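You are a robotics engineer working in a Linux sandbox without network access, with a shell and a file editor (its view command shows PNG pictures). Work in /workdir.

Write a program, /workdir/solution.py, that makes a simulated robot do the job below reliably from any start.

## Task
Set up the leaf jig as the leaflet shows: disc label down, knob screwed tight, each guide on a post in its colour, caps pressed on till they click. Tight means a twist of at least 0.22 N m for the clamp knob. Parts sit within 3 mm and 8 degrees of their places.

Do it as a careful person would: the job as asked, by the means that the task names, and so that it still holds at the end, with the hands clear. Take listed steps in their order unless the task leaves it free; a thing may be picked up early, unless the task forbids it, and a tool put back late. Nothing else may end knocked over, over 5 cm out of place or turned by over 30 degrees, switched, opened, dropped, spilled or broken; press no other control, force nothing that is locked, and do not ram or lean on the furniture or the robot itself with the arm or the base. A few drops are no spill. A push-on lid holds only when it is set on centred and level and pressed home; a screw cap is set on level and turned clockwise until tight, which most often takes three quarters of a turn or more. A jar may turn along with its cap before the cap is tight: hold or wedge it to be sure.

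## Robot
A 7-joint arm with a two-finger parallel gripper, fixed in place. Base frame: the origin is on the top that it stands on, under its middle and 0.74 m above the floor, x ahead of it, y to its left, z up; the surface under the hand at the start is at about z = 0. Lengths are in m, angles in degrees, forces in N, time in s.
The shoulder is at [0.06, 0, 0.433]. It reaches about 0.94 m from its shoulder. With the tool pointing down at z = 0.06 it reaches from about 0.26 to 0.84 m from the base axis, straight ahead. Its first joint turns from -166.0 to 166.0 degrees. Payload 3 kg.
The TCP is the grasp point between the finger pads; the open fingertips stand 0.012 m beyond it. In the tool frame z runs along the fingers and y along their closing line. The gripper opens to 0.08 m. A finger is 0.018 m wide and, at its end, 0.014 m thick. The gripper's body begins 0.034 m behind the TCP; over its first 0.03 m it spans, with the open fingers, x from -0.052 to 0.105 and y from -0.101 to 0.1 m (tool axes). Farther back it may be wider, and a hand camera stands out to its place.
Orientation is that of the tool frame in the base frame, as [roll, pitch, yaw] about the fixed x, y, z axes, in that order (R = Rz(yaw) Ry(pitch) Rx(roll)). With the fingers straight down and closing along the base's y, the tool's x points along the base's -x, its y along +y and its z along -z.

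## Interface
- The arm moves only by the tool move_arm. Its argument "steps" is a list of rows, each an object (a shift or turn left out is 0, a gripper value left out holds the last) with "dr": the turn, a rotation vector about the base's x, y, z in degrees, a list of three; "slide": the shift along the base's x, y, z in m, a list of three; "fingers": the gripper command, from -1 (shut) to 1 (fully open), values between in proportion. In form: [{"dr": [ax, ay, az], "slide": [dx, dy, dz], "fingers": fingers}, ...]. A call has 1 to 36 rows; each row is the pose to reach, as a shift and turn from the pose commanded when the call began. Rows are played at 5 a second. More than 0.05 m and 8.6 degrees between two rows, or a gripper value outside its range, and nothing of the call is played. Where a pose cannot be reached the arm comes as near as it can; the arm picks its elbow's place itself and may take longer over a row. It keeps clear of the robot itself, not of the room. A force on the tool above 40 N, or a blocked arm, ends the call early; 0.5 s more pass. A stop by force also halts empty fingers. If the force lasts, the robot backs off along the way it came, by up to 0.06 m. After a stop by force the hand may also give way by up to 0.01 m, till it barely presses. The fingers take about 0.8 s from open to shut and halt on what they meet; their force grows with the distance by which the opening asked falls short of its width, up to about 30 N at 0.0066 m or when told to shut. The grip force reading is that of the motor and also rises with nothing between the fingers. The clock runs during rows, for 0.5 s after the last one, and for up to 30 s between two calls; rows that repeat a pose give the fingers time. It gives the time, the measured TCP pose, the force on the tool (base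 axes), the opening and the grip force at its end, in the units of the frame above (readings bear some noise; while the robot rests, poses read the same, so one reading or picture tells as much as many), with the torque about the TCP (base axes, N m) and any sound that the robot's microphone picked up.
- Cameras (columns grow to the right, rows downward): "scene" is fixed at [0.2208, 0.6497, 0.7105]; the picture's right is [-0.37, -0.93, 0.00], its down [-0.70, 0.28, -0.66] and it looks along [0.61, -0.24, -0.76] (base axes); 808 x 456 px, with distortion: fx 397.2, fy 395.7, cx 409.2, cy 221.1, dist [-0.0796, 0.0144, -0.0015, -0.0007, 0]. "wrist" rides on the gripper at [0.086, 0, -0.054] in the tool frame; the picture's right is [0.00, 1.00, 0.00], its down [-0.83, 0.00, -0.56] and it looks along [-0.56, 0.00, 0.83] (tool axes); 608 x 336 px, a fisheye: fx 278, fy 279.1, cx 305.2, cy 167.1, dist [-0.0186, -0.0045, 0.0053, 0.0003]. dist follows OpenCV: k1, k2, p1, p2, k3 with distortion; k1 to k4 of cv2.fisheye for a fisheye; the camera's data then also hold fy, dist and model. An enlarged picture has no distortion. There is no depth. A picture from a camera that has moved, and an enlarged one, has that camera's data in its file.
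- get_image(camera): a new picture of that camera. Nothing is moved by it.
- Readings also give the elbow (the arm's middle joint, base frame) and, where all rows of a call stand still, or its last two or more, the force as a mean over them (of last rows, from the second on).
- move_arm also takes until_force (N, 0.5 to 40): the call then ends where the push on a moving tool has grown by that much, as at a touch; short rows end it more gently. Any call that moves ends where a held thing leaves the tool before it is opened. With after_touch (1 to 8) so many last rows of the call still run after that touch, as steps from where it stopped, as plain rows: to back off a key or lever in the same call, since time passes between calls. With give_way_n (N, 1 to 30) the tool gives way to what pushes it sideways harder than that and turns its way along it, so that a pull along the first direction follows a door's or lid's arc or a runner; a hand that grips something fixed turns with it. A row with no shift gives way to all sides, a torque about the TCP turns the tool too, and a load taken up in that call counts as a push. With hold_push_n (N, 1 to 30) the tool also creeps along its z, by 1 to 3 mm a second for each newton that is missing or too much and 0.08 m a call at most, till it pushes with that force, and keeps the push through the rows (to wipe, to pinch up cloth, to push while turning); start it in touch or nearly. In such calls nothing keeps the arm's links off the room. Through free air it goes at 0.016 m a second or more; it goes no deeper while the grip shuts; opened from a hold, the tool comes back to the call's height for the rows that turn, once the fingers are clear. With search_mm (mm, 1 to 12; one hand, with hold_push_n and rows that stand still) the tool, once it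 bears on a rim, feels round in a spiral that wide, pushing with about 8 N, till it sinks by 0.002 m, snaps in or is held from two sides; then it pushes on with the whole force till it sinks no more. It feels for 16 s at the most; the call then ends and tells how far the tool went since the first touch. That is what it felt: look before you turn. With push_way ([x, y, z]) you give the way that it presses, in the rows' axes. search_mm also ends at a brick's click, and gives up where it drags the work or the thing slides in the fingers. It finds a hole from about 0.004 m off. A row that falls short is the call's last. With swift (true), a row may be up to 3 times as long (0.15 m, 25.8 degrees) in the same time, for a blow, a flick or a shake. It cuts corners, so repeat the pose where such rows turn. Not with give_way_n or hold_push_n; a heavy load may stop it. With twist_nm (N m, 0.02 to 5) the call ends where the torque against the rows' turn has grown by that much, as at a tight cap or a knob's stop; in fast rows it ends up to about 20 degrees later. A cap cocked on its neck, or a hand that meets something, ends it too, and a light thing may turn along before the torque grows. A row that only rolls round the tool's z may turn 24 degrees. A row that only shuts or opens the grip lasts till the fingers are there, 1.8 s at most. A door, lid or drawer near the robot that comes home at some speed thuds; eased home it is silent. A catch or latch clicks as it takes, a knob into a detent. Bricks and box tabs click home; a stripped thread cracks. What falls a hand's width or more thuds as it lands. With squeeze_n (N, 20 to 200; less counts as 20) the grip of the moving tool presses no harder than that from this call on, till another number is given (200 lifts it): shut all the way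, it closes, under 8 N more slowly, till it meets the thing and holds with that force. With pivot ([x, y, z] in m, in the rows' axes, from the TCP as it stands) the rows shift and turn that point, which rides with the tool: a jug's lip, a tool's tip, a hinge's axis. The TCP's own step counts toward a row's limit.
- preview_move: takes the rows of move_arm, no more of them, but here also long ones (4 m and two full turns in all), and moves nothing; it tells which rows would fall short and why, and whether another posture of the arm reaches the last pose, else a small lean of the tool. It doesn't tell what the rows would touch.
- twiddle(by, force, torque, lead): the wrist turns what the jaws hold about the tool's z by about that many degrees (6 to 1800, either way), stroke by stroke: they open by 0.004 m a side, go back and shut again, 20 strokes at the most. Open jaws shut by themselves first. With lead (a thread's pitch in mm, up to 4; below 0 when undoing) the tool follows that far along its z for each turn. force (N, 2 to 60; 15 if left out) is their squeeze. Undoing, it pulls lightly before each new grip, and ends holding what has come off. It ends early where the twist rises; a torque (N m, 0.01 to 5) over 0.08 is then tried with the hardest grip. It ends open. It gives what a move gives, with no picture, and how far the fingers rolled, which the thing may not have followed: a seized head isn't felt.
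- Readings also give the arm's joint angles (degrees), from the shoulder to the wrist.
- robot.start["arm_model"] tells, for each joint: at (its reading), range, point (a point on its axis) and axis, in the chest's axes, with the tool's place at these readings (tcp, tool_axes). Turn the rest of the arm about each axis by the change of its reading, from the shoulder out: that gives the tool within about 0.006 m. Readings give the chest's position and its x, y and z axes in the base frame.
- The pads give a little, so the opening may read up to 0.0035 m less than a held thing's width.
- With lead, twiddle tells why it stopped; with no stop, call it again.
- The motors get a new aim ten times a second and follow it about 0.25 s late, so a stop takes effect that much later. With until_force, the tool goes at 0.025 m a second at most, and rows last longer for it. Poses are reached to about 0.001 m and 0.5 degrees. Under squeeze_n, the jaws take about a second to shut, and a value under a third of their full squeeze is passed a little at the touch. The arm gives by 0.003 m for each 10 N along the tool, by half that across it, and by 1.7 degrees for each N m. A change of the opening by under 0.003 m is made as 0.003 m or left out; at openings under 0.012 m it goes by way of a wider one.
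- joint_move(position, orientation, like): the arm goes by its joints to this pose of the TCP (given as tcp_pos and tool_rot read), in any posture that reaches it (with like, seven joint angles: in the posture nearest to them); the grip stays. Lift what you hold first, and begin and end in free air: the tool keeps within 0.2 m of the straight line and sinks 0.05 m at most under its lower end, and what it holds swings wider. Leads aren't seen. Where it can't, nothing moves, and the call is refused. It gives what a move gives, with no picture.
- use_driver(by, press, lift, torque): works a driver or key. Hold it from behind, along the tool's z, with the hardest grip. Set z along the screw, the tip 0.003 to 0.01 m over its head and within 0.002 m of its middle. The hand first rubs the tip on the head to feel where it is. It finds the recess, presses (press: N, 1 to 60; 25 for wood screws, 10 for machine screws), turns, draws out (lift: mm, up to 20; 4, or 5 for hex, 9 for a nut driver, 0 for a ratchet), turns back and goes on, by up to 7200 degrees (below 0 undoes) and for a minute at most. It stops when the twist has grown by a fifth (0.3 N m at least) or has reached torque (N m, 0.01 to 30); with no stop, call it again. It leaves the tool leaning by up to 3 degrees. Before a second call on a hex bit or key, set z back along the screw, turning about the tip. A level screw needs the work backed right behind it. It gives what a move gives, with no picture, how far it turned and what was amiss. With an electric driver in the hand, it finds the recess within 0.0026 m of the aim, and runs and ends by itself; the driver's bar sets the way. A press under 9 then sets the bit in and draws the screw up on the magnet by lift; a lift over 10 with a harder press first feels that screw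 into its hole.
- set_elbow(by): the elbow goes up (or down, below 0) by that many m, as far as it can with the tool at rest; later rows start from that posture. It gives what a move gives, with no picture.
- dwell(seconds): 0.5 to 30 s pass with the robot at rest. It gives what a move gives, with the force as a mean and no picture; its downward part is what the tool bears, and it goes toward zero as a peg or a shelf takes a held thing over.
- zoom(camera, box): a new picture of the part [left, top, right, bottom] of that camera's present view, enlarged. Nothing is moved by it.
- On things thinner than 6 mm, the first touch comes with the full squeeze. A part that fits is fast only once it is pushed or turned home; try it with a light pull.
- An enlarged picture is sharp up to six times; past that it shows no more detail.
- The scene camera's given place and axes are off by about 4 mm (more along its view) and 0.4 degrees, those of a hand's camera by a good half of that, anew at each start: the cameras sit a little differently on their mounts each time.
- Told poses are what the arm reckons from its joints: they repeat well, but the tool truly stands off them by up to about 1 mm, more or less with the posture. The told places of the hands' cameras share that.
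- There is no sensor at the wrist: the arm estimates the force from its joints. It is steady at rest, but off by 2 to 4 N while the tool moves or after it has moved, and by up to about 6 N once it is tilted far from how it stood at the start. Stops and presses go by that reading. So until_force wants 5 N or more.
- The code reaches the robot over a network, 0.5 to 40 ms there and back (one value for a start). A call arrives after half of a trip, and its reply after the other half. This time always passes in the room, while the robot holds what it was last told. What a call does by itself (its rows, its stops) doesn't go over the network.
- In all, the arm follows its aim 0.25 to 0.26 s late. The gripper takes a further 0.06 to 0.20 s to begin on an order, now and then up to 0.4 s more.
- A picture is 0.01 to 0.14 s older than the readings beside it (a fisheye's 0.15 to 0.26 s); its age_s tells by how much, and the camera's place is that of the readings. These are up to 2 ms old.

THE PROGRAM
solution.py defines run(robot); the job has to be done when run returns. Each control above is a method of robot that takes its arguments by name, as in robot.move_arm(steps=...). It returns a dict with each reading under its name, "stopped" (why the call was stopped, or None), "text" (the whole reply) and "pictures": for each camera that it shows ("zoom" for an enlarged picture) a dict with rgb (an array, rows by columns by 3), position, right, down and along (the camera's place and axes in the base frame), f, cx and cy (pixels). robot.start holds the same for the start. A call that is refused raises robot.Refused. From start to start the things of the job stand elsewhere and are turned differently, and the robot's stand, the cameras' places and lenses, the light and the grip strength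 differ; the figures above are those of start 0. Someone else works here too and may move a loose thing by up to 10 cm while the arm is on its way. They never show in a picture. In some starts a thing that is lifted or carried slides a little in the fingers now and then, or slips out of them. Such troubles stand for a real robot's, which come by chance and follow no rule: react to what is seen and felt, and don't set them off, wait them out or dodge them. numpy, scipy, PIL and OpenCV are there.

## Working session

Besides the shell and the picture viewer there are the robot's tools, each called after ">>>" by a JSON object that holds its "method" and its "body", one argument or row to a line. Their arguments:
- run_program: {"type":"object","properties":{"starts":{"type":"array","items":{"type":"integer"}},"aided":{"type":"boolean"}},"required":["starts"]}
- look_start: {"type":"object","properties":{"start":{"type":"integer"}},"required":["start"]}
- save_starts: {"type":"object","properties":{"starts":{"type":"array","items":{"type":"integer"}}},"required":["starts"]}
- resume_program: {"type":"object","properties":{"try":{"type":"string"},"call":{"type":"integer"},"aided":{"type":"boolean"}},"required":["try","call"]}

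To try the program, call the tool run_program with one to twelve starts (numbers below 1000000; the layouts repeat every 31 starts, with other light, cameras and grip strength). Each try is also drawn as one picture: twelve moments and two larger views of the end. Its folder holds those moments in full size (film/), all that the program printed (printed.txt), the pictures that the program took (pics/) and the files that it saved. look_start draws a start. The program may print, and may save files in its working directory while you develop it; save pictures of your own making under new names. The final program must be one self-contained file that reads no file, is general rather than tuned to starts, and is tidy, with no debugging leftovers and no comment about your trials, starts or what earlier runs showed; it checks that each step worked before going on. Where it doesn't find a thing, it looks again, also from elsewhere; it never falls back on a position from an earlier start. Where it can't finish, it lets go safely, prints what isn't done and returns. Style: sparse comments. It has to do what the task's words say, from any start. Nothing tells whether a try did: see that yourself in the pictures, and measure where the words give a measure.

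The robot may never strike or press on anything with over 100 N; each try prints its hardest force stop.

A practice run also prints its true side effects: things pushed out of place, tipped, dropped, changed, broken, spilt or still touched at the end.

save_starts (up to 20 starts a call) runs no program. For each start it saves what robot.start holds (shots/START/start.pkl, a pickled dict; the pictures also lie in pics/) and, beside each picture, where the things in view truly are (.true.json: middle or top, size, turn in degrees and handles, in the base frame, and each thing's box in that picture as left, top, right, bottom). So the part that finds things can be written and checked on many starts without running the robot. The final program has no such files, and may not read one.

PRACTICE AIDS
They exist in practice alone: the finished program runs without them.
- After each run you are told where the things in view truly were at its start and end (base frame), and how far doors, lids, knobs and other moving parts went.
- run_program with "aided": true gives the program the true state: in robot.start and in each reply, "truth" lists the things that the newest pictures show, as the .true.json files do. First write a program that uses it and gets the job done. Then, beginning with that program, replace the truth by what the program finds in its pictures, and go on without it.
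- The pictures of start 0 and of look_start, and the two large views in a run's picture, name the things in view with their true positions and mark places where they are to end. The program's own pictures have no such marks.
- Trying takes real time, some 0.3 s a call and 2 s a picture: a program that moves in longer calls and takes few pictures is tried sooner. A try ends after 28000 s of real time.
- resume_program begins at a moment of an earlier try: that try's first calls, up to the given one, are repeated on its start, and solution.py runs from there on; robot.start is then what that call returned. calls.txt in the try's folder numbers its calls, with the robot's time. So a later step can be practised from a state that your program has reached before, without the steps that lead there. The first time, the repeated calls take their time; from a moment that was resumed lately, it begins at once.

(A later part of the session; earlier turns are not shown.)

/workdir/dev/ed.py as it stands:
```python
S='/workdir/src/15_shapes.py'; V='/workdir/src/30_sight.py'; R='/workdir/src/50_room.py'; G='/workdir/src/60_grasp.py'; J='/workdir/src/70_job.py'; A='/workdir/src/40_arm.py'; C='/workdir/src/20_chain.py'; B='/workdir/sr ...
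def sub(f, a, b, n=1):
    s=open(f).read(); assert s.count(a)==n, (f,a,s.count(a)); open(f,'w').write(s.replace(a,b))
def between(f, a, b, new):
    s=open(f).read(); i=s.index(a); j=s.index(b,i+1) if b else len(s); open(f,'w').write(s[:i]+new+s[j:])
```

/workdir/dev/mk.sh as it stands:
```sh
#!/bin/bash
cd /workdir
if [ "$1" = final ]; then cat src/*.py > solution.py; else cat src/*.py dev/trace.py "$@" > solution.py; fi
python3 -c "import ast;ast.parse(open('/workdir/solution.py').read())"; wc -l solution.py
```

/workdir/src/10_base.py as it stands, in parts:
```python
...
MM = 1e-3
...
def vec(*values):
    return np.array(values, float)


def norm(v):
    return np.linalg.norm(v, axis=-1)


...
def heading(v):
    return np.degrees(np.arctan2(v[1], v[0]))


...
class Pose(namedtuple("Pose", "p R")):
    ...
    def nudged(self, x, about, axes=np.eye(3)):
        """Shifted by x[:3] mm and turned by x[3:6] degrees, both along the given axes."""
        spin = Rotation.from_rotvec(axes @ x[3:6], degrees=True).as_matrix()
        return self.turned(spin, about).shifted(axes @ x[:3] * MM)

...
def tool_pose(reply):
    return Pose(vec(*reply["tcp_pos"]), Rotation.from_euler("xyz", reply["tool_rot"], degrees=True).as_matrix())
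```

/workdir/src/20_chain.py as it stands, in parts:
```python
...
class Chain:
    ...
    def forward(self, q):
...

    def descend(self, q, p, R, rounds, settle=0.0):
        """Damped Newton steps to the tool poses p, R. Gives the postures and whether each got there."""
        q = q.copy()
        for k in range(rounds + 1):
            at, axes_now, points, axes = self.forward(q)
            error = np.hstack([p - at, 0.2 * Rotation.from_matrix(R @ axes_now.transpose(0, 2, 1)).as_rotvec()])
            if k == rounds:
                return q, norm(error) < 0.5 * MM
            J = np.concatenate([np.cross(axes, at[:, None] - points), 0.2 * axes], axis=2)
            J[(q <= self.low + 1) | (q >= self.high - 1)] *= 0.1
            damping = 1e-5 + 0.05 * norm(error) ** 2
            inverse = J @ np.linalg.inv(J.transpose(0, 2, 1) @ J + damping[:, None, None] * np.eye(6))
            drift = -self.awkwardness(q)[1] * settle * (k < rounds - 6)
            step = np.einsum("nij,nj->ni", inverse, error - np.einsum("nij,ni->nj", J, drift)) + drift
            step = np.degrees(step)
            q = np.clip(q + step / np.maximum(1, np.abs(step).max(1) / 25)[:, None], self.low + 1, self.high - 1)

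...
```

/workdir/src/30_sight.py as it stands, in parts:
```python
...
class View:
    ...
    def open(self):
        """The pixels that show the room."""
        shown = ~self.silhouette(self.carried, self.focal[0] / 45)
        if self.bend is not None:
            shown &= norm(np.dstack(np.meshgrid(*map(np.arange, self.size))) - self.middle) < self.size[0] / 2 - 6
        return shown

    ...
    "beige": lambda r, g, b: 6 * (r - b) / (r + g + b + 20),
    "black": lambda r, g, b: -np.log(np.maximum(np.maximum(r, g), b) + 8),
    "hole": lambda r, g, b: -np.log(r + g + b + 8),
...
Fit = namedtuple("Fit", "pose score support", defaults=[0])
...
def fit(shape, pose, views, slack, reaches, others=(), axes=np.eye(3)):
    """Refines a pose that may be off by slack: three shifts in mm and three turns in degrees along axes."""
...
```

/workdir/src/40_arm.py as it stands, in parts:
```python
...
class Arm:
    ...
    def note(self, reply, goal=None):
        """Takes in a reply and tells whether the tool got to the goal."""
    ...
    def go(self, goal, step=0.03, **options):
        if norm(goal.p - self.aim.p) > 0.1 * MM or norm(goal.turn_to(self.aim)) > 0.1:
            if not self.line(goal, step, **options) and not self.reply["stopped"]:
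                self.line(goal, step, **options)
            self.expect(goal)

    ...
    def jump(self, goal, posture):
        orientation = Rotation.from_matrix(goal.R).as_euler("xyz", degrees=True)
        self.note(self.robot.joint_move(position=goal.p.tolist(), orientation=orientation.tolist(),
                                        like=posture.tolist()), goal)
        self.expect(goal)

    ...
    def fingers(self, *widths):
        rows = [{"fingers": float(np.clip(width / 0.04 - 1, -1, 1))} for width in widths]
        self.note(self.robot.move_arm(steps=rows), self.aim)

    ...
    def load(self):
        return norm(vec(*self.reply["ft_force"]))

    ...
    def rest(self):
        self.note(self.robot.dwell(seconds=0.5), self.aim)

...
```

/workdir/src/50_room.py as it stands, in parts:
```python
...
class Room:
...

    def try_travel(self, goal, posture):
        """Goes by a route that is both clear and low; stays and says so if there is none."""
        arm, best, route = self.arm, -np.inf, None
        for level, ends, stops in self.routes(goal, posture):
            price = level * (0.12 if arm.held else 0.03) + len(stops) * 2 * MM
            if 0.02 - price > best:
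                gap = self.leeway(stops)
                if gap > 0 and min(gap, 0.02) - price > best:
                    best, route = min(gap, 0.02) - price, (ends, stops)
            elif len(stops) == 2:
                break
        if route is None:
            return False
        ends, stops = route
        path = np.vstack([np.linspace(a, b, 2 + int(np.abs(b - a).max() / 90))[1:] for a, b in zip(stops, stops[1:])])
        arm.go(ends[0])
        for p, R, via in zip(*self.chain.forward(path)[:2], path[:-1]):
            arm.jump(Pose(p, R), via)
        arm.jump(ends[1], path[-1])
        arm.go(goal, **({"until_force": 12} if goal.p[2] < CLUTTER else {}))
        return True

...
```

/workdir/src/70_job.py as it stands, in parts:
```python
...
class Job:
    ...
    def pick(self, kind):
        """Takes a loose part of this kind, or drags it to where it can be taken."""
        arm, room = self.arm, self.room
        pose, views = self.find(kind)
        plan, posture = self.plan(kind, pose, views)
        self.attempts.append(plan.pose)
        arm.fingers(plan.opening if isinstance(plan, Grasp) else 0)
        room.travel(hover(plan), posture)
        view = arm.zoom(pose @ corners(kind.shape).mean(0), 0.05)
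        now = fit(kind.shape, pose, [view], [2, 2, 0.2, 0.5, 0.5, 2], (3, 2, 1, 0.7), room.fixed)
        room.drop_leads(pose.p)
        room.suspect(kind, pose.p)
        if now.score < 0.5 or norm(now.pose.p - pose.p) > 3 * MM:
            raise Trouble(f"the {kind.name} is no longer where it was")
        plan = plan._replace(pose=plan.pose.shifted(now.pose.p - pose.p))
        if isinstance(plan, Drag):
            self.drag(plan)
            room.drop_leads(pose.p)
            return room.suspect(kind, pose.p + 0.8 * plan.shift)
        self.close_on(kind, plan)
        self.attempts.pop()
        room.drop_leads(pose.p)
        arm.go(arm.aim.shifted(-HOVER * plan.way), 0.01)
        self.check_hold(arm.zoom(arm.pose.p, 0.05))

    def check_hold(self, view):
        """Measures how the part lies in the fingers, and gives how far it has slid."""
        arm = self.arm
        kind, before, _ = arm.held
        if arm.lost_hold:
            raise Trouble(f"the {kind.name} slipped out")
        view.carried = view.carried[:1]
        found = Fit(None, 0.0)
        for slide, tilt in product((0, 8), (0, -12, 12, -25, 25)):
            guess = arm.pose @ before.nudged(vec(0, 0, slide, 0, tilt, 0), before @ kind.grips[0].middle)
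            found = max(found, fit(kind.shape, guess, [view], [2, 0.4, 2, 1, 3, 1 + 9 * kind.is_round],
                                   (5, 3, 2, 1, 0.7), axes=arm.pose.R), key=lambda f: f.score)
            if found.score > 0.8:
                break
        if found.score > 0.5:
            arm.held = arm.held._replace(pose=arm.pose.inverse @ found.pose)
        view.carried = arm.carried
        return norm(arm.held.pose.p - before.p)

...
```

View /tmp/m0.png

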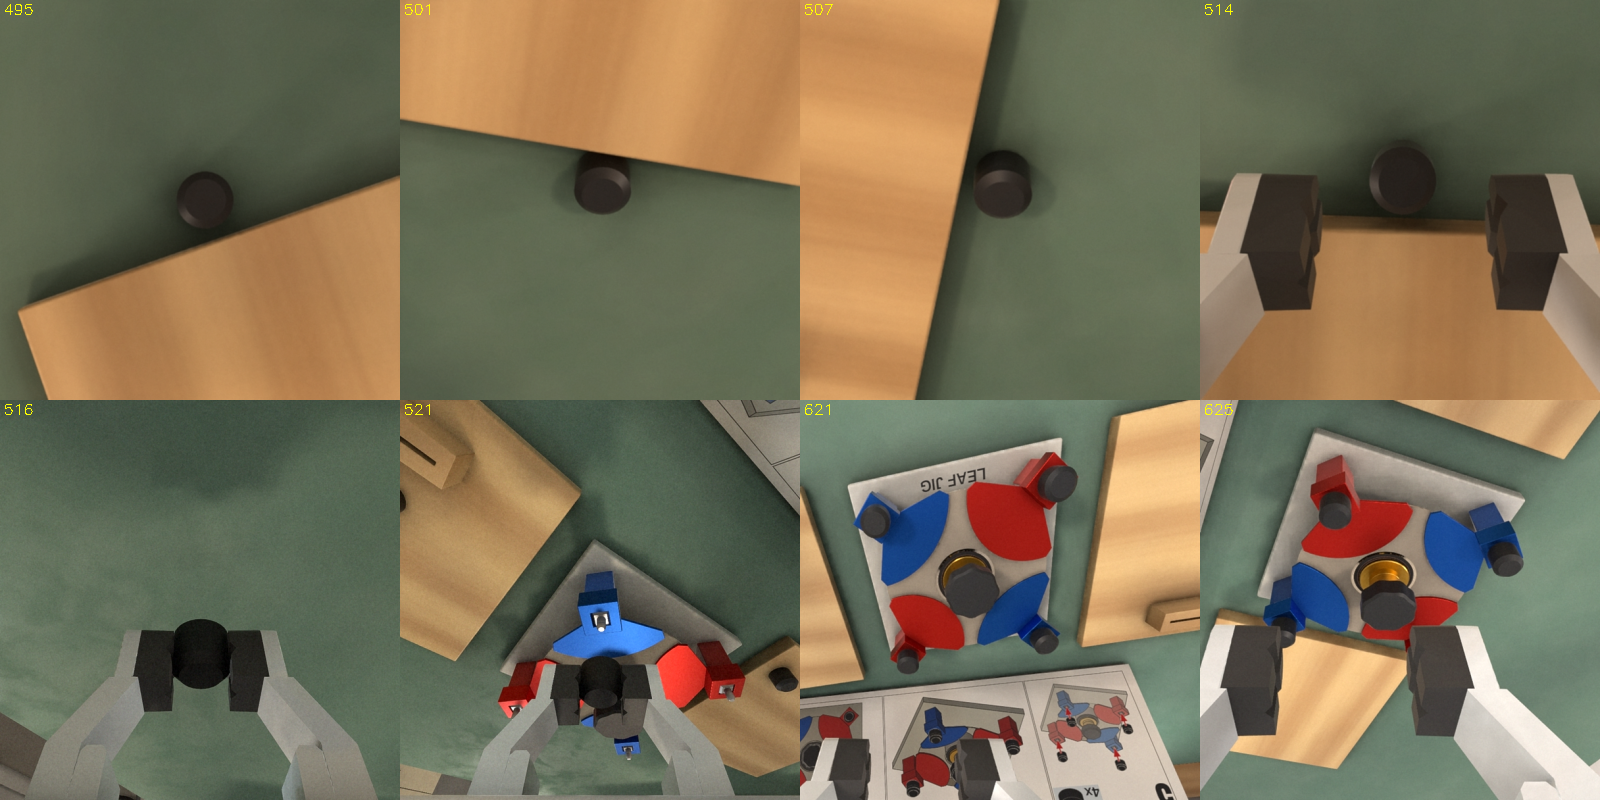

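```bash
cd /workdir/dev && cat t13.py | head -40; cat t14.py | head -30; python3 - <<'E'
import pickle,glob
for run in sorted(glob.glob('../runs/020_*')):
    r=pickle.load(open(run+'/replies.pkl','rb'))
    tw=[x[2] for x in r[1:] if x[0]=='twiddle']
    tr=[x[2]['truth'] for x in r[1:] if not isinstance(x[2],str) and x[2].get('truth')]
    if tw: print(run[-8:],[t.get('fingers rolled') for t in tw],tw[-1]['wrist_torque'],[t for t in tr[-1] if t['name']=='clamp knob'][0]['centre'])
print(tw[-1]['text'][:600]); print([t for t in tr[-1] if t['name'] in('clamp knob','black post cap')][:5])
E
```

```text
exec(open('replay.py').read())
import time
out=[]
for rn in sys.argv[2:]:
    for c in cases(rn,'recognise'):
        if not c['views']: continue
        job,kind,views,lead=thaw(rn,c); _S['job']=job; t=time.time()
        r=_rec0.__wrapped__(kind,views,lead,job.room.fixed)
        if r.pose is None: continue
        cc=r.pose@((corners(kind.shape).max(0)+corners(kind.shape).min(0))/2)
        ts=[t for t in c['truth'] if kind.name.split()[0] in t['name'] and kind.name.split()[-1] in t['name'] and 'board' not in t['name']]
        tt=min(ts,key=lambda t:norm(vec(*t['centre'])-cc),default=None)
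        e=(norm(vec(*tt['centre'])-cc)/MM,angle(r.pose.R[:,2],Z)-tt['tilt'],tt['tilt']) if tt else (999,0,0)
        out.append((rn,c['n'],kind.name,r.score,r.support,*e,time.time()-t))
pickle.dump(out,open(sys.argv[1],'wb'))
import pickle,numpy as np
o=pickle.load(open('/tmp/r1.pkl','rb'))+pickle.load(open('/tmp/r2.pkl','rb'))
good=[x for x in o if x[5]<2.5 and abs(x[6])<7]; bad=[x for x in o if x not in good]
print(len(o),len(good),np.mean([x[-1] for x in o]))
f=lambda x:f'{x[0]}:{x[1]} {x[2]} s{x[3]:.2f} sup{x[4]:.0f} e{x[5]:.1f} dt{x[6]:.0f} t{x[7]}'
print('low good'); [print('  ',f(x)) for x in sorted(good,key=lambda x:x[3])[:10]]
print('bad'); [print('  ',f(x)) for x in sorted(bad,key=lambda x:-x[3])[:24]]
start101 [720.0, 720.0, 695.0] [-0.15, -0.04, -0.09] [0.52, 0.145, 0.054]
start102 [720.0, 720.0, 720.0, 11.0] [-0.04, -0.22, -0.09] [0.519, 0.145, 0.054]
start103 [720.0, 720.0, 720.0, 1.0, 2.0] [0.22, -0.07, 0.07] [0.265, 0.468, 0.054]
start105 [720.0, 720.0, 720.0, 2.0] [-0.01, 0.02, 0.02] [0.555, 0.18, 0.054]
start106 [720.0, 720.0, 720.0, 1.0] [0.15, 0.03, -0.06] [0.266, 0.417, 0.054]
start107 [720.0, 720.0, 720.0, 8.0] [0.34, 0.11, 0.16] [0.509, 0.162, 0.054]
start109 [720.0, 720.0, 677.0] [0.2, 0.06, 0.06] [0.265, 0.369, 0.054]
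start110 [720.0, 720.0, 682.0] [-0.33, 0.21, -0.05] [0.519, 0.145, 0.054]
start111 [720.0, 720.0, 720.0, 1.0] [0.08, 0.05, 0.04] [0.265, 0.42, 0.054]
_start46 [720.0, 720.0, 720.0, 1.0] [-0.18, 0.15, -0.05] [0.314, 0.35, 0.054]
_start60 [720.0, 720.0, 720.0, 2.0] [0.04, 0.09, -0.11] [0.196, 0.477, 0.054]
t: 502.3
tcp_pos: [0.1968, 0.4774, 0.0661]
tool_rot: [180.0, 0.0, -152.9]
ft_force: [1.0, 1.0, 0.5]
mean force: [1.03, 1.17, 0.49]
wrist_torque: [0.04, 0.09, -0.11]
width: 0.0534
gripper_force: 0.1
joint angles: [74.8, 37.1, -0.5, 132.2, 1.4, 10.7, 45.9]
elbow: [0.1281, 0.247, 0.6349]
chest position: [0.0001, 0.0001, 0.433]
chest axes: [[1.0, 0.0, 0.0], [0.0, 1.0, 0.0], [0.0, 0.0, 1.0]]
fingers rolled: 2.0
strokes: 2
stopped: the twist at the wrist rose to the torque asked for
[{'name': 'black post cap', 'centre': [0.258, 0.522, 0.058], 'size': [0.018, 0.018, 0.014], 'yaw': -51.0, 'tilt': 0, 'foot_top_z': [0.051, 0.065]}, {'name': 'black post cap', 'centre': [0.133, 0.432, 0.058], 'size': [0.018, 0.018, 0.014], 'yaw': 96.0, 'tilt': 0, 'foot_top_z': [0.051, 0.065]}, {'name': 'black post cap', 'centre': [0.151, 0.539, 0.058], 'size': [0.018, 0.018, 0.014], 'yaw': 103.0, 'tilt': 0, 'foot_top_z': [0.051, 0.065]}, {'name': 'black post cap', 'centre': [0.241, 0.414, 0.058], 'size': [0.018, 0.018, 0.014], 'yaw': 136.0, 'tilt': 0, 'foot_top_z': [0.051, 0.065]}, {'name': 'clamp knob', 'centre': [0.196, 0.477, 0.054], 'size': [0.035, 0.035, 0.033], 'yaw': -5.0, 'tilt': 0, 'foot_top_z': [0.037, 0.07]}]
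```

```bash
cd /workdir/dev && (timeout 280 python3 t13.py /tmp/r1.pkl 020_start105 020_start110 020_start103 020_start60 020_start46 > /dev/null 2>&1 & timeout 280 python3 t13.py /tmp/r2.pkl 020_start107 020_start106 020_start109 020_start111 020_start101 >/dev/null 2>&1; wait); python3 t14.py | cut -c1-90 | head -24
cat > e.py <<'E'
exec(open('ed.py').read())
sub(V,'''-np.log(np.maximum(np.maximum(r, g), b) + 8),''','''-np.log(np.maximum(np.maximum(r, 1.3 * g), b) + 8),''')
E
python3 e.py; (timeout 280 python3 t13.py /tmp/r1.pkl 020_start105 020_start110 020_start103 020_start60 020_start46 > /dev/null 2>&1 & timeout 280 python3 t13.py /tmp/r2.pkl 020_start107 020_start106 020_start109 020_start111 020_start101 >/dev/null 2>&1; wait); python3 t14.py | cut -c1-90 | head -24
```

```text
142 139 1.8162387878122463
low good
   020_start105:790 cap s0.58 sup58 e0.3 dt3 t0
   020_start105:636 cap s0.61 sup80 e0.3 dt3 t0
   020_start105:764 cap s0.64 sup108 e0.3 dt4 t0
   020_start105:585 cap s0.64 sup133 e0.3 dt2 t0
   020_start105:816 cap s0.65 sup128 e0.3 dt2 t0
   020_start105:610 cap s0.65 sup126 e0.4 dt2 t0
   020_start105:662 cap s0.66 sup129 e0.6 dt2 t0
   020_start105:687 cap s0.66 sup133 e0.8 dt0 t0
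   020_start105:738 cap s0.67 sup146 e0.5 dt2 t0
   020_start105:841 cap s0.67 sup137 e0.6 dt0 t0
bad
   020_start106:685 cap s0.97 sup523 e78.2 dt-0 t180
   020_start106:184 knob s0.92 sup418 e74.8 dt138 t42
   020_start103:178 knob s0.91 sup450 e66.3 dt135 t45
142 139 1.9174018779271085
low good
   020_start105:636 cap s0.65 sup128 e0.3 dt2 t0
   020_start105:764 cap s0.68 sup133 e0.4 dt3 t0
   020_start105:610 cap s0.68 sup159 e0.4 dt2 t0
   020_start105:790 cap s0.68 sup141 e0.3 dt2 t0
   020_start105:662 cap s0.68 sup156 e0.6 dt1 t0
   020_start105:712 cap s0.68 sup156 e0.6 dt0 t0
   020_start105:841 cap s0.69 sup156 e0.6 dt0 t0
   020_start105:687 cap s0.69 sup159 e0.7 dt0 t0
   020_start105:816 cap s0.69 sup169 e0.3 dt1 t0
   020_start105:585 cap s0.69 sup161 e0.3 dt1 t0
bad
   020_start106:685 cap s0.97 sup523 e78.2 dt-0 t180
   020_start106:184 knob s0.92 sup414 e74.8 dt138 t42
   020_start103:178 knob s0.92 sup449 e66.3 dt135 t45
```

```bash
cd /workdir/runs && for f in 01[7-9]_*/trace.txt 020_*/trace.txt; do grep -h -B1 "! pick.*no longer" $f | grep "fit Fit" | sed "s|^|${f%%/*} |" | sed 's/Fit(<.*> s=/s=/' | cut -c1-110; done | grep -v start105; echo; cat 01[7-9]_*/trace.txt 020_*/trace.txt | grep -B1 "> close_on\|> drag" | grep -o "fit Fit.* s=0.[0-9]*" | grep -o "s=0.*" | sort | head -8 | tr '\n' ' '; echo; grep -h -A12 "> check_hold" 020_start110/trace.txt 020_start103/trace.txt | grep "fit Fit" | awk '$1==521 || $1==516' | sed 's/Fit(<.*> s=/s=/' | head -14; for r in 020_start110 020_start103 020_start107; do n=$(grep "turned in" $r/trace.txt | head -1 | awk '{print $1}'); echo $r; awk -v n=$n '$1==n' $r/trace.txt | sed 's/Fit(<.*> s=/s=/' | cut -c1-120 | head -14; done
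```

```text
017_start11  240    fit s=0.00 sup=-132) moved [0. 0. 0.] [0. 0. 0.]
017_start13  145    fit s=0.48 sup=-44) moved [-1.5  0.   0.1] [ 0.  -0.   0.6]
017_start19  139    fit s=0.01 sup=-260) moved [-0.4 -0.3  0. ] [ 0. -0. -0.]
017_start22  294    fit s=0.00 sup=-148) moved [0. 0. 0.] [0. 0. 0.]
018_start1  462    fit s=0.45 sup=-47) moved [-0.5 -0.3  0. ] [0.  0.1 0.2]
018_start1  605    fit s=0.00 sup=-181) moved [ 0.  0. -0.] [0. 0. 0.]
018_start10  546    fit s=0.04 sup=-167) moved [4.1 0.  0. ] [-0.  0.  0.]
018_start12  663    fit s=0.50 sup=-32) moved [ 0.3 -0.1 -0. ] [ 0.  -0.1  0.5]
018_start15  141    fit s=0.00 sup=-259) moved [ 0.  -0.1 -0. ] [ 0. -0.  0.]
018_start4  416    fit s=0.00 sup=-188) moved [0. 0. 0.] [0. 0. 0.]
018_start6  135    fit s=0.01 sup=-255) moved [ 0.6 -0.4 -0. ] [0.  0.  0.1]
019_start11  643    fit s=0.00 sup=-181) moved [0. 0. 0.] [0. 0. 0.]
019_start30  330    fit s=0.04 sup=-153) moved [-2.  -0.1 -0. ] [ 0.  -0.   0.1]
019_start34  514    fit s=0.00 sup=-181) moved [0. 0. 0.] [0. 0. 0.]
019_start38  689    fit s=0.00 sup=-181) moved [ 0.  0. -0.] [0. 0. 0.]
020_start101  192    fit s=0.02 sup=-150) moved [ 0.6 -0.2  0. ] [ 0.  -0.  -0.2]
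020_start103  755    fit s=0.00 sup=0) moved [0. 0. 0.] [0. 0. 0.]
020_start106  660    fit s=0.00 sup=-235) moved [0. 0. 0.] [0. 0. 0.]
020_start107  527    fit s=0.07 sup=-165) moved [-2.8 -1.8  0.1] [ 0.   0.  -0.2]
020_start109  305    fit s=0.03 sup=-147) moved [ 0.6 -1.6  0. ] [ 0.  -0.  -0.5]
020_start111  242    fit s=0.00 sup=-163) moved [0. 0. 0.] [0. 0. 0.]
020_start60  524    fit s=0.00 sup=-181) moved [0. 0. 0.] [0. 0. 0.]

s=0.51 s=0.52 s=0.53 s=0.56 s=0.57 s=0.57 s=0.59 s=0.60 
 516     fit s=1.00 sup=101) moved [-0.2 -0.1 -0. ] [-0.   0.  -0.4]
 521      fit s=0.75 sup=50) moved [-0. -0.  0.] [-0.   0.4 -0.3]
 521      fit s=0.70 sup=28) moved [ 0.5 -0.2 -0.1] [-0.7 -4.1 -0.1]
 521      fit s=0.77 sup=42) moved [ 0.1 -0.2  0.6] [ 0.8  6.2 -1.3]
 521      fit s=0.58 sup=3) moved [ 0.5 -0.2 -0.3] [-0.3 -1.7 -2.5]
 521      fit s=0.56 sup=-5) moved [ 0.4 -0.4  0.9] [ 1.6 10.5 -5.2]
 521      fit s=0.74 sup=46) moved [-0.3  0.   7.8] [ 0.1  0.7 -0.6]
 521      fit s=0.73 sup=35) moved [ 0.1 -0.1  7.4] [-0.9 -5.2  1.1]
 521      fit s=0.11 sup=-103) moved [-2.5  0.   0.5] [-0.3 -2.1  1.1]
 521      fit s=0.58 sup=7) moved [-0.5  0.2  6.8] [-0.4 -2.6 -2.2]
 521      fit s=0.36 sup=-52) moved [-4.6  0.7  0.3] [-1.3 -7.3  1.9]
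020_start110
 477   > check_hold V
 477      fit s=0.66 sup=24) moved [ 0.1 -0.2  0.5] [ 3.2 -0.2  1.5]
 477      fit s=0.61 sup=18) moved [ 0.  -1.2  1. ] [-0.2 -0.   0.4]
 477      fit s=0.64 sup=-3) moved [ 0.1 -1.1  1.3] [ 6.2 -0.2  4.4]
 477      fit s=0.69 sup=13) moved [ 0.1 -1.7  0.6] [-4.5 -0.2  0.5]
 477      fit s=0.38 sup=-33) moved [ 0.  -2.5  2.6] [ 8.  -0.   1.9]
 477      fit s=0.63 sup=22) moved [-0.   2.6  5.7] [ 2.6 -0.2  0.8]
 477      fit s=0.63 sup=21) moved [ 0.  -0.3  7.7] [-2.1 -0.1  0.6]
 477      fit s=0.65 sup=11) moved [-0.1  2.4  6.1] [7.1 0.1 1. ]
 477      fit s=0.64 sup=5) moved [ 0.1 -0.2  7. ] [-3.5 -0.2  0.6]
 477      fit s=0.32 sup=-56) moved [-0.   6.6 -0.8] [-2.9 -0.1 -0.6]
 477   = check_hold 0.0018 0.2s
 477     held <[3.4 0.  9.3] tilt 162.6@-1 x@-179.6>
 477      fit s=0.96 sup=103) moved [-0.1  0.1  0. ] [0.  0.  0.1]
020_start103
 622   > check_hold V
 622      fit s=0.52 sup=2) moved [1.7 1.8 2.6] [-2.1  2.1  0.2]
 622      fit s=0.59 sup=12) moved [4.8 4.9 6.2] [ 0.4 -0.4 -0.4]
 622      fit s=0.58 sup=8) moved [-0.3 -0.4 -0.1] [-4.4  4.2 -0.9]
 622      fit s=0.66 sup=10) moved [5.1 5.3 5.8] [ 2.4 -2.4 -1.8]
 622      fit s=0.43 sup=-25) moved [0.5 0.3 0.6] [-6.6  6.4 -3.8]
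 622      fit s=0.63 sup=23) moved [-0.4 -0.4  7.4] [-0.1  0.1 -1. ]
 622      fit s=0.59 sup=5) moved [-0.1 -0.1  7.3] [ 3.1 -3.  -0.1]
 622      fit s=0.63 sup=15) moved [-1.2 -1.1  7. ] [-4.6  4.5  0.3]
 622      fit s=0.38 sup=-25) moved [-0.2 -0.3  6.9] [ 2.1 -2.2  0.6]
 622      fit s=0.45 sup=-37) moved [-3.9 -4.2  1.8] [-2.4  2.3 -1.7]
 622   = check_hold 0.0078 0.2s
 622     held <[4.  0.  7.5] tilt 158.5@2 x@-39.6>
 622      fit s=0.93 sup=96) moved [ 0.  -0.2  0. ] [-0.   0.  -0.1]
020_start107
 302   > check_hold V
 302      fit s=0.96 sup=50) moved [ 0.5 -0.1 -0.5] [-0.7 -3.2  0. ]
 302   = check_hold 0.0007 0.0s
 302     held <[ 1.2  0.1 15.2] tilt 169.3@-180 x@-179.9>
 302      fit s=0.92 sup=114) moved [-0.8 -0.   0. ] [ 0. -0. -0.]
 302   = follow_jig 0.0008 0.1s
 302  ! hover_over Trouble('the red guide has turned in the fingers')
 302 ! lower Trouble('the red guide has turned in the fingers')
 302 > back_off
```

```bash
cd /workdir/dev && cat > e.py <<'E'
exec(open('ed.py').read())
between(J,'''        found = Fit(None, 0.0)
        for slide, tilt''','''        if found.score > 0.5:
            arm.held =''','''        found = Fit(None, 0.0)
        for slide, tilt in product((0, 8), (0, -12, 12, -25, 25)):
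            guess = arm.pose @ before.nudged(vec(0, 0, slide, 0, tilt, 0), before @ kind.grips[0].middle)
            trial = fit(kind.shape, guess, [view], [2, 0.4, 2, 1, 3, 1 + 9 * kind.is_round], (5, 3, 2, 1, 0.7),
                        axes=arm.pose.R)
            found = trial if trial.score > found.score + 0.25 else found
            if found.score > 0.7:
                break
''')
sub(J,"if now.score < 0.5 or norm(now.pose.p - pose.p) > 3 * MM:","if now.score < 0.25 or norm(now.pose.p - pose.p) > 3 * MM:")
sub(R,'''        for p, R, via in zip(*self.chain.forward(path)[:2], path[:-1]):
            arm.jump(Pose(p, R), via)
        arm.jump(ends[1], path[-1])
''','''        for pose, via in zip([*self.chain.poses(path)[:-1], ends[1]], path):
            self.swing(pose, via)
''')
sub(R,'''    def try_travel(self''','''    def swing(self, goal, posture):
        """Goes by the joints; if the robot refuses that, the tool is led along the same way."""
        arm = self.arm
        try:
            arm.jump(goal, posture)
        except arm.robot.Refused:
            for pose in [*self.chain.poses(np.linspace(arm.joints, posture, 6))[1:-1], goal]:
                arm.go(pose)

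    def try_travel(self''')
sub(C,'''    def descend(self''','''    def poses(self, q):
        return [Pose(p, R) for p, R in zip(*self.forward(q)[:2])]

    def descend(self''')
E
python3 e.py; cat x2.py | head -30; grep -n "twiddle" ../runs/020_start103/calls.txt ../runs/020_start110/calls.txt | cut -c1-140; awk '$1>=293 && $1<=296' ../runs/020_start103/trace.txt | cut -c1-120;  grep "twiddle" -A2 ../runs/020_start110/trace.txt | tail -3 | cut -c1-120
```

```text
def _place(self):
    arm, room = self.arm, self.room
    cost, home, posture = self.disc_approach(arm.held.pose)
    room.travel(home.shifted(0.06 * Z), posture)
    before = room.jig
    room.follow_jig([arm.wide()])
    home = home.shifted(room.jig.p - before.p)
    def shots():
        arm.zoom(arm.pose @ vec(0.009, 0, 0.003), 0.018); _say('near')
        arm.zoom(arm.pose @ vec(0.0586, 0, 0.068), 0.024); _say('far')
        arm.zoom(arm.pose @ vec(0.02, 0, 0.055), 0.07); _say('all')
    shots()
    for off in (0 * X, 0.007 * home.R[:, 0], 0.007 * unit(flat(home.R[:, 2])), -0.007 * unit(flat(home.R[:, 2]))):
        arm.go(home.shifted(0.025 * Z + off))
        arm.feel(home.shifted(off))
        shots()
        arm.rise(0.025)
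    shots()
    raise SystemError('done')
Job.place_disc = _place
../runs/020_start103/calls.txt:281:281 394.6 s twiddle
../runs/020_start103/calls.txt:284:284 447.2 s twiddle
../runs/020_start103/calls.txt:287:287 499.5 s twiddle
../runs/020_start103/calls.txt:290:290 511.3 s twiddle
../runs/020_start103/calls.txt:293:293 525.7 s twiddle
../runs/020_start110/calls.txt:239:239 352.0 s twiddle
../runs/020_start110/calls.txt:242:242 407.2 s twiddle
../runs/020_start110/calls.txt:245:245 471.1 s twiddle
 293   . twiddle {'by': 720, 'lead': 1, 'torque': 0.3} [267.1 468.2  70.6] F [-0.5 -2.3 -0.1] w 0.0533 0.1 q  the twist 
 294   . move_arm  [267.1 468.2  70.6] F [-0.5 -2.3  0. ] w 0.0505 0.1 q   
 295  . move_arm  [267.  468.  120.6] F [-0.1 -0.7 -0.5] w 0.0505 0.1 q   
 295 > finish
 295  > height_over knob screwed tight
 296   . joint_move  [217.3 454.8 188.3] F [ 0.4 -0.2  1.4] w 0.0505 0.0 q [ 71  16   0 141   0  24  54]  
 245   . twiddle {'by': 720, 'lead': 1, 'torque': 0.3} [519.  145.5  66.5] F [1.6 2.4 0.1] w 0.0529 0.0 q  the twist at 
 246   . move_arm  [519.  145.5  66.4] F [1.6 2.4 0.1] w 0.0497 0.1 q   
 247  . move_arm  [519.2 145.6 117.1] F [ 0.3  2.  -0.7] w 0.0497 0.1 q   
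```

```bash
cd /workdir/dev && cat > x3.py <<'E'

def _work(self):
    arm, robot = self.arm, self.robot
    def knob():
        r = robot.get_image(camera="wrist")
        return [[t['yaw'] for t in r['truth'] if t['name'] == n] for n in ('clamp knob', 'leaf jig base')]
    arm.fingers(0, 0); arm.rest(); z0 = arm.reply['wrist_torque'][2]; y0 = heading(arm.pose.R[:, 0])
    out = [('start', z0, knob())]
    for k in range(8):
        r = robot.move_arm(steps=[{"dr": [0, 0, -1.0]}] * 3)
        out.append((round(heading(tool_pose(r).R[:, 0]) - y0, 1), round(r['wrist_torque'][2] - z0, 2), knob()))
        if abs(out[-1][1]) > 0.5: break
    print(out)
    arm.note(r); arm.fingers(0.05)
Job.work = _work
E
./mk.sh dev/x3.py
```

```text
1933 solution.py
```

>>> {"method": "resume_program", "body": {
  "try": "020_start103",
  "call": 294,
  "aided": true
}}

```text
start 103: the program ran to its end; ended at 527 s after 0 calls; force stops 1, the hardest at 40 N; side effects: none; picture: runs/021_start103/film.png
truly, at the start (base frame, m): leaf jig base middle [0.265, 0.47, 0.029], turned -90.0 degrees; recordable disc middle [0.341, 0.671, 0.071], turned 89.0 degrees; red arc guide middle [0.198, 0.749, 0.019], turned 124.0 degrees; blue arc guide middle [0.236, 0.625, 0.019], turned 179.0 degrees; red arc guide middle [0.235, 0.303, 0.019], turned -180.0 degrees; blue arc guide middle [0.232, 0.207, 0.019], turned -180.0 degrees; black post cap middle [0.306, 0.657, 0.019], turned 19.0 degrees; black post cap middle [0.304, 0.616, 0.019], turned 175.0 degrees; black post cap middle [0.375, 0.404, 0.007], turned -137.0 degrees; black post cap middle [0.376, 0.209, 0.007], turned -77.0 degrees; clamp knob middle [0.399, 0.266, 0.017], turned -92.0 degrees
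truly, at the end (base frame, m): leaf jig base middle [0.265, 0.468, 0.029], turned -90.0 degrees; recordable disc middle [0.265, 0.468, 0.037], turned 90.0 degrees; red arc guide middle [0.198, 0.749, 0.019], turned 124.0 degrees; blue arc guide middle [0.236, 0.625, 0.019], turned 179.0 degrees; red arc guide middle [0.235, 0.303, 0.019], turned -180.0 degrees; blue arc guide middle [0.232, 0.207, 0.019], turned -180.0 degrees; black post cap middle [0.306, 0.657, 0.019], turned 19.0 degrees; black post cap middle [0.303, 0.616, 0.019], turned 175.0 degrees; black post cap middle [0.376, 0.209, 0.007], turned -77.0 degrees; clamp knob middle [0.265, 0.468, 0.054], turned 25.0 degrees; jig disc board middle [0.279, 0.672, 0.016], turned -91.0 degrees; jig knob board middle [0.275, 0.255, 0.006], turned -90.0 degrees; leaf jig leaflet middle [0.521, 0.527, 0.133], turned -90.0 degrees
ution.py", line 1806, in run
    job = Job(robot)
  File "solution.py", line 1871, in _jinit
    def _jinit(self, robot): _ji(self, robot); _S['job'] = self
                             ~~~^^^^^^^^^^^^^
  File "solution.py", line 1377, in __init__
    self.robot, self.arm, self.chain = robot, Arm(robot), Chain(robot.start)
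                                              ~~~^^^^^^^
  File "solution.py", line 831, in __init__
    self.robot, self.eye, self.held = robot, Eye(robot.start), None
                                             ~~~^^^^^^^^^^^^^
  File "solution.py", line 406, in __init__
    picture = start["pictures"]["wrist"]
              ~~~~~~~~~~~~~~~~~^^^^^^^^^
KeyError: 'wrist'

calls 0 wall 0 cpu 0
```

```bash
cd /workdir && cat > solution.py <<'E'
def run(robot):
    def knob():
        r = robot.get_image(camera="wrist")
        return [[t['yaw'] for t in r['truth'] if t['name'] == n] for n in ('clamp knob', 'leaf jig base')]
    robot.move_arm(steps=[{"fingers": -1}] * 3); r = robot.dwell(seconds=0.5)
    z0, y0 = r['wrist_torque'][2], r['tool_rot'][2]
    out = [('start', z0, r['width'], r['gripper_force'], knob())]
    for k in range(12):
        r = robot.move_arm(steps=[{"dr": [0, 0, -1.0]}] * 3)
        out.append((round(r['tool_rot'][2] - y0, 1), round(r['wrist_torque'][2] - z0, 2), knob()))
        if abs(out[-1][1]) > 0.6: break
    print(out)
    robot.move_arm(steps=[{"fingers": 0.3}] * 3)
E
```

```text
(no output)
```

>>> {"method": "resume_program", "body": {
  "try": "020_start103",
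  "call": 294,
  "aided": true
}}

```text
start 103: the program ran to its end; ended at 545 s after 28 calls; force stops 0; side effects: none; picture: runs/022_start103/film.png
truly, at the start (base frame, m): leaf jig base middle [0.265, 0.47, 0.029], turned -90.0 degrees; recordable disc middle [0.341, 0.671, 0.071], turned 89.0 degrees; red arc guide middle [0.198, 0.749, 0.019], turned 124.0 degrees; blue arc guide middle [0.236, 0.625, 0.019], turned 179.0 degrees; red arc guide middle [0.235, 0.303, 0.019], turned -180.0 degrees; blue arc guide middle [0.232, 0.207, 0.019], turned -180.0 degrees; black post cap middle [0.306, 0.657, 0.019], turned 19.0 degrees; black post cap middle [0.304, 0.616, 0.019], turned 175.0 degrees; black post cap middle [0.375, 0.404, 0.007], turned -137.0 degrees; black post cap middle [0.376, 0.209, 0.007], turned -77.0 degrees; clamp knob middle [0.399, 0.266, 0.017], turned -92.0 degrees
truly, at the end (base frame, m): leaf jig base middle [0.265, 0.468, 0.029], turned -90.0 degrees; recordable disc middle [0.265, 0.468, 0.037], turned 89.0 degrees; red arc guide middle [0.198, 0.749, 0.019], turned 124.0 degrees; blue arc guide middle [0.236, 0.625, 0.019], turned 179.0 degrees; red arc guide middle [0.235, 0.303, 0.019], turned -180.0 degrees; blue arc guide middle [0.232, 0.207, 0.019], turned -180.0 degrees; black post cap middle [0.306, 0.657, 0.019], turned 19.0 degrees; black post cap middle [0.303, 0.616, 0.019], turned 175.0 degrees; black post cap middle [0.376, 0.209, 0.007], turned -77.0 degrees; clamp knob middle [0.265, 0.468, 0.054], turned 24.0 degrees; jig disc board middle [0.279, 0.672, 0.016], turned -91.0 degrees; jig knob board middle [0.275, 0.255, 0.006], turned -90.0 degrees; leaf jig leaflet middle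 [0.521, 0.527, 0.133], turned -90.0 degrees
[('start', 0.18, 0.0344, 20.3, [[25.0], [-90.0]]), (-0.6, 0.21, [[25.0], [-90.0]]), (-1.5, 0.05, [[25.0], [-90.0]]), (-2.4, 0.24, [[25.0], [-90.0]]), (-3.5, 0.27, [[24.0], [-90.0]]), (-4.6, 0.11, [[25.0], [-90.0]]), (-5.3, 0.29, [[24.0], [-90.0]]), (-6.4, 0.41, [[24.0], [-90.0]]), (-7.4, 0.22, [[24.0], [-90.0]]), (-8.5, 0.35, [[24.0], [-90.0]]), (-9.5, 0.41, [[24.0], [-90.0]]), (-10.7, 0.35, [[24.0], [-90.0]]), (-11.4, 0.55, [[24.0], [-90.0]])]
```

>>> {"method": "resume_program", "body": {
  "try": "020_start110",
  "call": 246,
  "aided": true
}}

```text
start 110: the program ran to its end; ended at 483 s after 16 calls; force stops 0; side effects: none; picture: runs/023_start110/film.png
truly, at the start (base frame, m): leaf jig base middle [0.52, 0.145, 0.029], turned -135.0 degrees; recordable disc middle [0.716, 0.236, 0.071], turned 40.0 degrees; red arc guide middle [0.712, 0.404, 0.019], turned 176.0 degrees; blue arc guide middle [0.564, 0.292, 0.019], turned -125.0 degrees; red arc guide middle [0.382, 0.088, 0.019], turned 103.0 degrees; blue arc guide middle [0.31, -0.018, 0.019], turned 135.0 degrees; black post cap middle [0.78, 0.294, 0.019], turned 34.0 degrees; black post cap middle [0.671, 0.252, 0.019], turned -173.0 degrees; black post cap middle [0.477, 0.001, 0.019], turned 20.0 degrees; black post cap middle [0.339, -0.09, 0.019], turned 123.0 degrees; clamp knob middle [0.444, -0.117, 0.017], turned -137.0 degrees; jig disc board middle [0.676, 0.283, 0.016], turned -140.0 degrees; jig knob board middle [0.375, -0.014, 0.006], turned -135.0 degrees; leaf jig leaflet middle [0.644, -0.091, 0.133], turned -136.0 degrees
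truly, at the end (base frame, m): leaf jig base middle [0.519, 0.145, 0.029], turned -135.0 degrees; recordable disc middle [0.52, 0.145, 0.037], turned 46.0 degrees; red arc guide middle [0.712, 0.404, 0.019], turned 176.0 degrees; blue arc guide middle [0.564, 0.292, 0.019], turned -125.0 degrees; red arc guide middle [0.382, 0.088, 0.019], turned 103.0 degrees; blue arc guide middle [0.31, -0.018, 0.019], turned 135.0 degrees; black post cap middle [0.78, 0.294, 0.019], turned 34.0 degrees; black post cap middle [0.671, 0.252, 0.019], turned -173.0 degrees; black post cap middle [0.477, 0.001, 0.019], turned 20.0 degrees; black post cap middle [0.339, -0.09, 0.019], turned 123.0 degrees; clamp knob middle [0.519, 0.145, 0.054], turned 63.0 degrees; jig disc board middle [0.676, 0.283, 0.016], turned -140.0 degrees; jig knob board middle [0.375, -0.014, 0.006], turned -135.0 degrees; leaf jig leaflet middle [0.644, -0.091, 0.133], turned -136.0 degrees
[('start', -0.34, 0.0343, 39.0, [[69.0], [-135.0]]), (-0.4, 0.44, [[69.0], [-135.0]]), (-1.7, 0.4, [[68.0], [-135.0]]), (-2.5, 0.36, [[66.0], [-135.0]]), (-3.3, 0.55, [[65.0], [-135.0]]), (-4.4, 0.55, [[63.0], [-135.0]]), (-5.4, 0.84, [[63.0], [-135.0]])]
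```

```bash
cd /workdir && cat > solution.py <<'E'
import numpy as np
def run(robot):
    def knob():
        r = robot.get_image(camera="wrist")
        return [t['yaw'] for n in ('clamp knob', 'leaf jig base') for t in r['truth'] if t['name'] == n]
    def turn(d):
        return robot.move_arm(steps=[{"dr": [0, 0, d]}] * 2)
    free = [turn(-0.5)['wrist_torque'][2] for k in range(10)]
    back = [turn(0.5)['wrist_torque'][2] for k in range(10)]
    print('free cw', free, 'ccw', back)
    robot.move_arm(steps=[{"fingers": -1}] * 3); r = robot.dwell(seconds=0.5)
    y0 = r['tool_rot'][2]
    print('shut', r['wrist_torque'][2], knob())
    out = []
    for k in range(48):
        r = turn(-0.5)
        out.append(r['wrist_torque'][2])
        if r.get('heard'): print(r['heard'])
        if k % 4 == 3:
            print(round(r['tool_rot'][2] - y0, 1), out[-4:], round(np.mean(out[-4:]) - np.mean(free), 2), knob())
    robot.move_arm(steps=[{"fingers": 0.3}] * 3)
E
```

```text
(no output)
```

>>> {"method": "resume_program", "body": {
  "try": "020_start110",
  "call": 246,
  "aided": true
}}

```text
start 110: the program ran to its end; ended at 542 s after 84 calls; force stops 0; side effects: none; picture: runs/024_start110/film.png
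truly, at the start (base frame, m): leaf jig base middle [0.52, 0.145, 0.029], turned -135.0 degrees; recordable disc middle [0.716, 0.236, 0.071], turned 40.0 degrees; red arc guide middle [0.712, 0.404, 0.019], turned 176.0 degrees; blue arc guide middle [0.564, 0.292, 0.019], turned -125.0 degrees; red arc guide middle [0.382, 0.088, 0.019], turned 103.0 degrees; blue arc guide middle [0.31, -0.018, 0.019], turned 135.0 degrees; black post cap middle [0.78, 0.294, 0.019], turned 34.0 degrees; black post cap middle [0.671, 0.252, 0.019], turned -173.0 degrees; black post cap middle [0.477, 0.001, 0.019], turned 20.0 degrees; black post cap middle [0.339, -0.09, 0.019], turned 123.0 degrees; clamp knob middle [0.444, -0.117, 0.017], turned -137.0 degrees; jig disc board middle [0.676, 0.283, 0.016], turned -140.0 degrees; jig knob board middle [0.375, -0.014, 0.006], turned -135.0 degrees; leaf jig leaflet middle [0.644, -0.091, 0.133], turned -136.0 degrees
truly, at the end (base frame, m): leaf jig base middle [0.519, 0.145, 0.029], turned -135.0 degrees; recordable disc middle [0.52, 0.144, 0.037], turned 46.0 degrees; red arc guide middle [0.712, 0.404, 0.019], turned 176.0 degrees; blue arc guide middle [0.564, 0.292, 0.019], turned -125.0 degrees; red arc guide middle [0.382, 0.088, 0.019], turned 103.0 degrees; blue arc guide middle [0.31, -0.018, 0.019], turned 135.0 degrees; black post cap middle [0.78, 0.294, 0.019], turned 34.0 degrees; black post cap middle [0.671, 0.252, 0.019], turned -173.0 degrees; black post cap middle [0.477, 0.001, 0.019], turned 20.0 degrees; black post cap middle [0.339, -0.09, 0.019], turned 123.0 degrees; clamp knob middle [0.519, 0.145, 0.054], turned 62.0 degrees; jig disc board middle [0.676, 0.283, 0.016], turned -140.0 degrees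; jig knob board middle [0.375, -0.014, 0.006], turned -135.0 degrees; leaf jig leaflet middle [0.644, -0.091, 0.133], turned -136.0 degrees
free cw [-0.04, -0.04, -0.02, -0.04, -0.09, -0.08, 0.0, -0.04, -0.07, -0.04] ccw [0.01, -0.05, -0.01, -0.06, -0.11, -0.12, -0.17, -0.12, -0.12, -0.11]
shut 0.14 [69.0, -135.0]
-2.0 [0.31, -0.08, -0.19, 0.28] 0.13 [68.0, -135.0]
-3.6 [0.01, 0.18, -0.13, 0.16] 0.1 [65.0, -135.0]
-5.6 [0.01, 0.54, 0.36, 0.04] 0.28 [63.0, -135.0]
-7.5 [0.45, 0.05, 0.5, 0.44] 0.41 [63.0, -135.0]
-9.7 [0.29, -0.02, 0.43, 0.29] 0.29 [63.0, -135.0]
-11.6 [0.19, 0.26, 0.54, 0.15] 0.33 [63.0, -135.0]
-13.8 [0.37, -0.09, 0.03, -0.07] 0.11 [63.0, -135.0]
-15.7 [-0.13, -0.12, 0.03, 0.36] 0.08 [63.0, -135.0]
-17.5 [0.18, 0.49, 0.11, 0.45] 0.35 [63.0, -135.0]
-19.4 [0.2, 0.02, 0.65, 0.12] 0.29 [63.0, -135.0]
-21.2 [0.33, 0.53, 0.4, 0.54] 0.5 [63.0, -135.0]
-23.3 [0.66, 0.2, 0.51, 0.31] 0.47 [62.0, -135.0]
```

```bash
cd /workdir && cat > solution.py <<'E'
import numpy as np
def run(robot):
    def knob():
        r = robot.get_image(camera="wrist")
        return [t['yaw'] for n in ('clamp knob', 'leaf jig base') for t in r['truth'] if t['name'] == n]
    def turn(d, n=1):
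        return robot.move_arm(steps=[{"dr": [0, 0, d * min(k + 1, n) / n]} for k in range(n + 1)])
    def twist(n=6):
        t = [robot.dwell(seconds=0.5)['wrist_torque'][2] for _ in range(n)]
        return round(float(np.mean(t)), 2), round(float(np.std(t)), 2)
    print('open', twist(), knob())
    for _ in range(3):
        r = robot.twiddle(by=720, lead=1, torque=0.3)
        print('twiddle', r['fingers rolled'], r['strokes'], r['stopped'], knob(), r['tool_rot'][2])
    robot.move_arm(steps=[{"fingers": -1}] * 3)
    print('shut', twist(), knob())
    for k in range(4):
        r = turn(-2); print('cw', r['tool_rot'][2], twist(), knob())
    for k in range(14):
        r = turn(2.5); print('ccw', r['tool_rot'][2], twist(), knob())
    for k in range(14):
        r = turn(-2.5); print('cw', r['tool_rot'][2], twist(), knob())
    robot.move_arm(steps=[{"fingers": 0.3}] * 3)
    print('open', twist(), knob())
E
```

```text
(no output)
```

>>> {"method": "resume_program", "body": {
  "try": "020_start110",
  "call": 246,
  "aided": true
}}

```text
start 110: the program ran to its end; ended at 763 s after 285 calls; force stops 0; side effects: none; picture: runs/025_start110/film.png
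truly, at the start (base frame, m): leaf jig base middle [0.52, 0.145, 0.029], turned -135.0 degrees; recordable disc middle [0.716, 0.236, 0.071], turned 40.0 degrees; red arc guide middle [0.712, 0.404, 0.019], turned 176.0 degrees; blue arc guide middle [0.564, 0.292, 0.019], turned -125.0 degrees; red arc guide middle [0.382, 0.088, 0.019], turned 103.0 degrees; blue arc guide middle [0.31, -0.018, 0.019], turned 135.0 degrees; black post cap middle [0.78, 0.294, 0.019], turned 34.0 degrees; black post cap middle [0.671, 0.252, 0.019], turned -173.0 degrees; black post cap middle [0.477, 0.001, 0.019], turned 20.0 degrees; black post cap middle [0.339, -0.09, 0.019], turned 123.0 degrees; clamp knob middle [0.444, -0.117, 0.017], turned -137.0 degrees; jig disc board middle [0.676, 0.283, 0.016], turned -140.0 degrees; jig knob board middle [0.375, -0.014, 0.006], turned -135.0 degrees; leaf jig leaflet middle [0.644, -0.091, 0.133], turned -136.0 degrees
truly, at the end (base frame, m): leaf jig base middle [0.519, 0.144, 0.029], turned -135.0 degrees; recordable disc middle [0.519, 0.144, 0.037], turned 46.0 degrees; red arc guide middle [0.712, 0.404, 0.019], turned 176.0 degrees; blue arc guide middle [0.564, 0.292, 0.019], turned -125.0 degrees; red arc guide middle [0.382, 0.088, 0.019], turned 103.0 degrees; blue arc guide middle [0.31, -0.018, 0.019], turned 135.0 degrees; black post cap middle [0.78, 0.294, 0.019], turned 34.0 degrees; black post cap middle [0.671, 0.252, 0.019], turned -173.0 degrees; black post cap middle [0.477, 0.001, 0.019], turned 20.0 degrees; black post cap middle [0.339, -0.09, 0.019], turned 123.0 degrees; clamp knob middle [0.519, 0.144, 0.054], turned 57.0 degrees; jig disc board middle [0.676, 0.283, 0.016], turned -140.0 degrees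; jig knob board middle [0.375, -0.014, 0.006], turned -135.0 degrees; leaf jig leaflet middle [0.644, -0.091, 0.133], turned -136.0 degrees
open (-0.04, 0.01) [69.0, -135.0]
twiddle 1.0 2 the twist at the wrist rose to the torque asked for [65.0, -135.0] -171.6
twiddle 0.0 2 the twist at the wrist rose to the torque asked for [64.0, -135.0] -172.3
twiddle 0.0 2 the twist at the wrist rose to the torque asked for [63.0, -135.0] -172.8
shut (0.1, 0.19) [63.0, -135.0]
cw -173.8 (0.09, 0.13) [63.0, -135.0]
cw -175.8 (0.25, 0.19) [63.0, -135.0]
cw -178.5 (0.22, 0.19) [63.0, -135.0]
cw 179.7 (0.14, 0.15) [62.0, -135.0]
ccw -178.4 (0.3, 0.15) [62.0, -135.0]
ccw -176.1 (0.21, 0.17) [62.0, -135.0]
ccw -174.4 (-0.09, 0.23) [62.0, -135.0]
ccw -171.6 (0.0, 0.18) [65.0, -135.0]
ccw -169.1 (-0.16, 0.21) [64.0, -135.0]
ccw -166.4 (-0.09, 0.25) [65.0, -135.0]
ccw -163.9 (-0.08, 0.16) [63.0, -135.0]
ccw -161.5 (0.12, 0.18) [65.0, -135.0]
ccw -158.7 (-0.2, 0.1) [65.0, -135.0]
ccw -156.8 (0.04, 0.19) [64.0, -135.0]
ccw -154.3 (0.21, 0.28) [64.0, -135.0]
ccw -151.6 (-0.05, 0.17) [64.0, -135.0]
ccw -149.0 (-0.13, 0.17) [65.0, -135.0]
ccw -146.5 (-0.25, 0.17) [65.0, -135.0]
cw -147.4 (0.01, 0.15) [65.0, -135.0]
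cw -150.3 (0.19, 0.16) [64.0, -135.0]
cw -152.5 (0.39, 0.18) [64.0, -135.0]
cw -155.2 (0.37, 0.18) [63.0, -135.0]
cw -157.4 (0.15, 0.29) [62.0, -135.0]
cw -159.6 (0.12, 0.21) [61.0, -135.0]
cw -162.8 (-0.03, 0.15) [61.0, -135.0]
cw -164.9 (0.09, 0.18) [61.0, -135.0]
cw -167.8 (0.02, 0.27) [61.0, -135.0]
cw -170.4 (0.0, 0.2) [61.0, -135.0]
cw -172.8 (0.1, 0.16) [61.0, -135.0]
cw -174.8 (0.24, 0.17) [61.0, -135.0]
cw -177.0 (0.44, 0.22) [60.0, -135.0]
cw -179.9 (0.36, 0.13) [57.0, -135.0]
open (0.09, 0.01) [57.0, -135.0]
```

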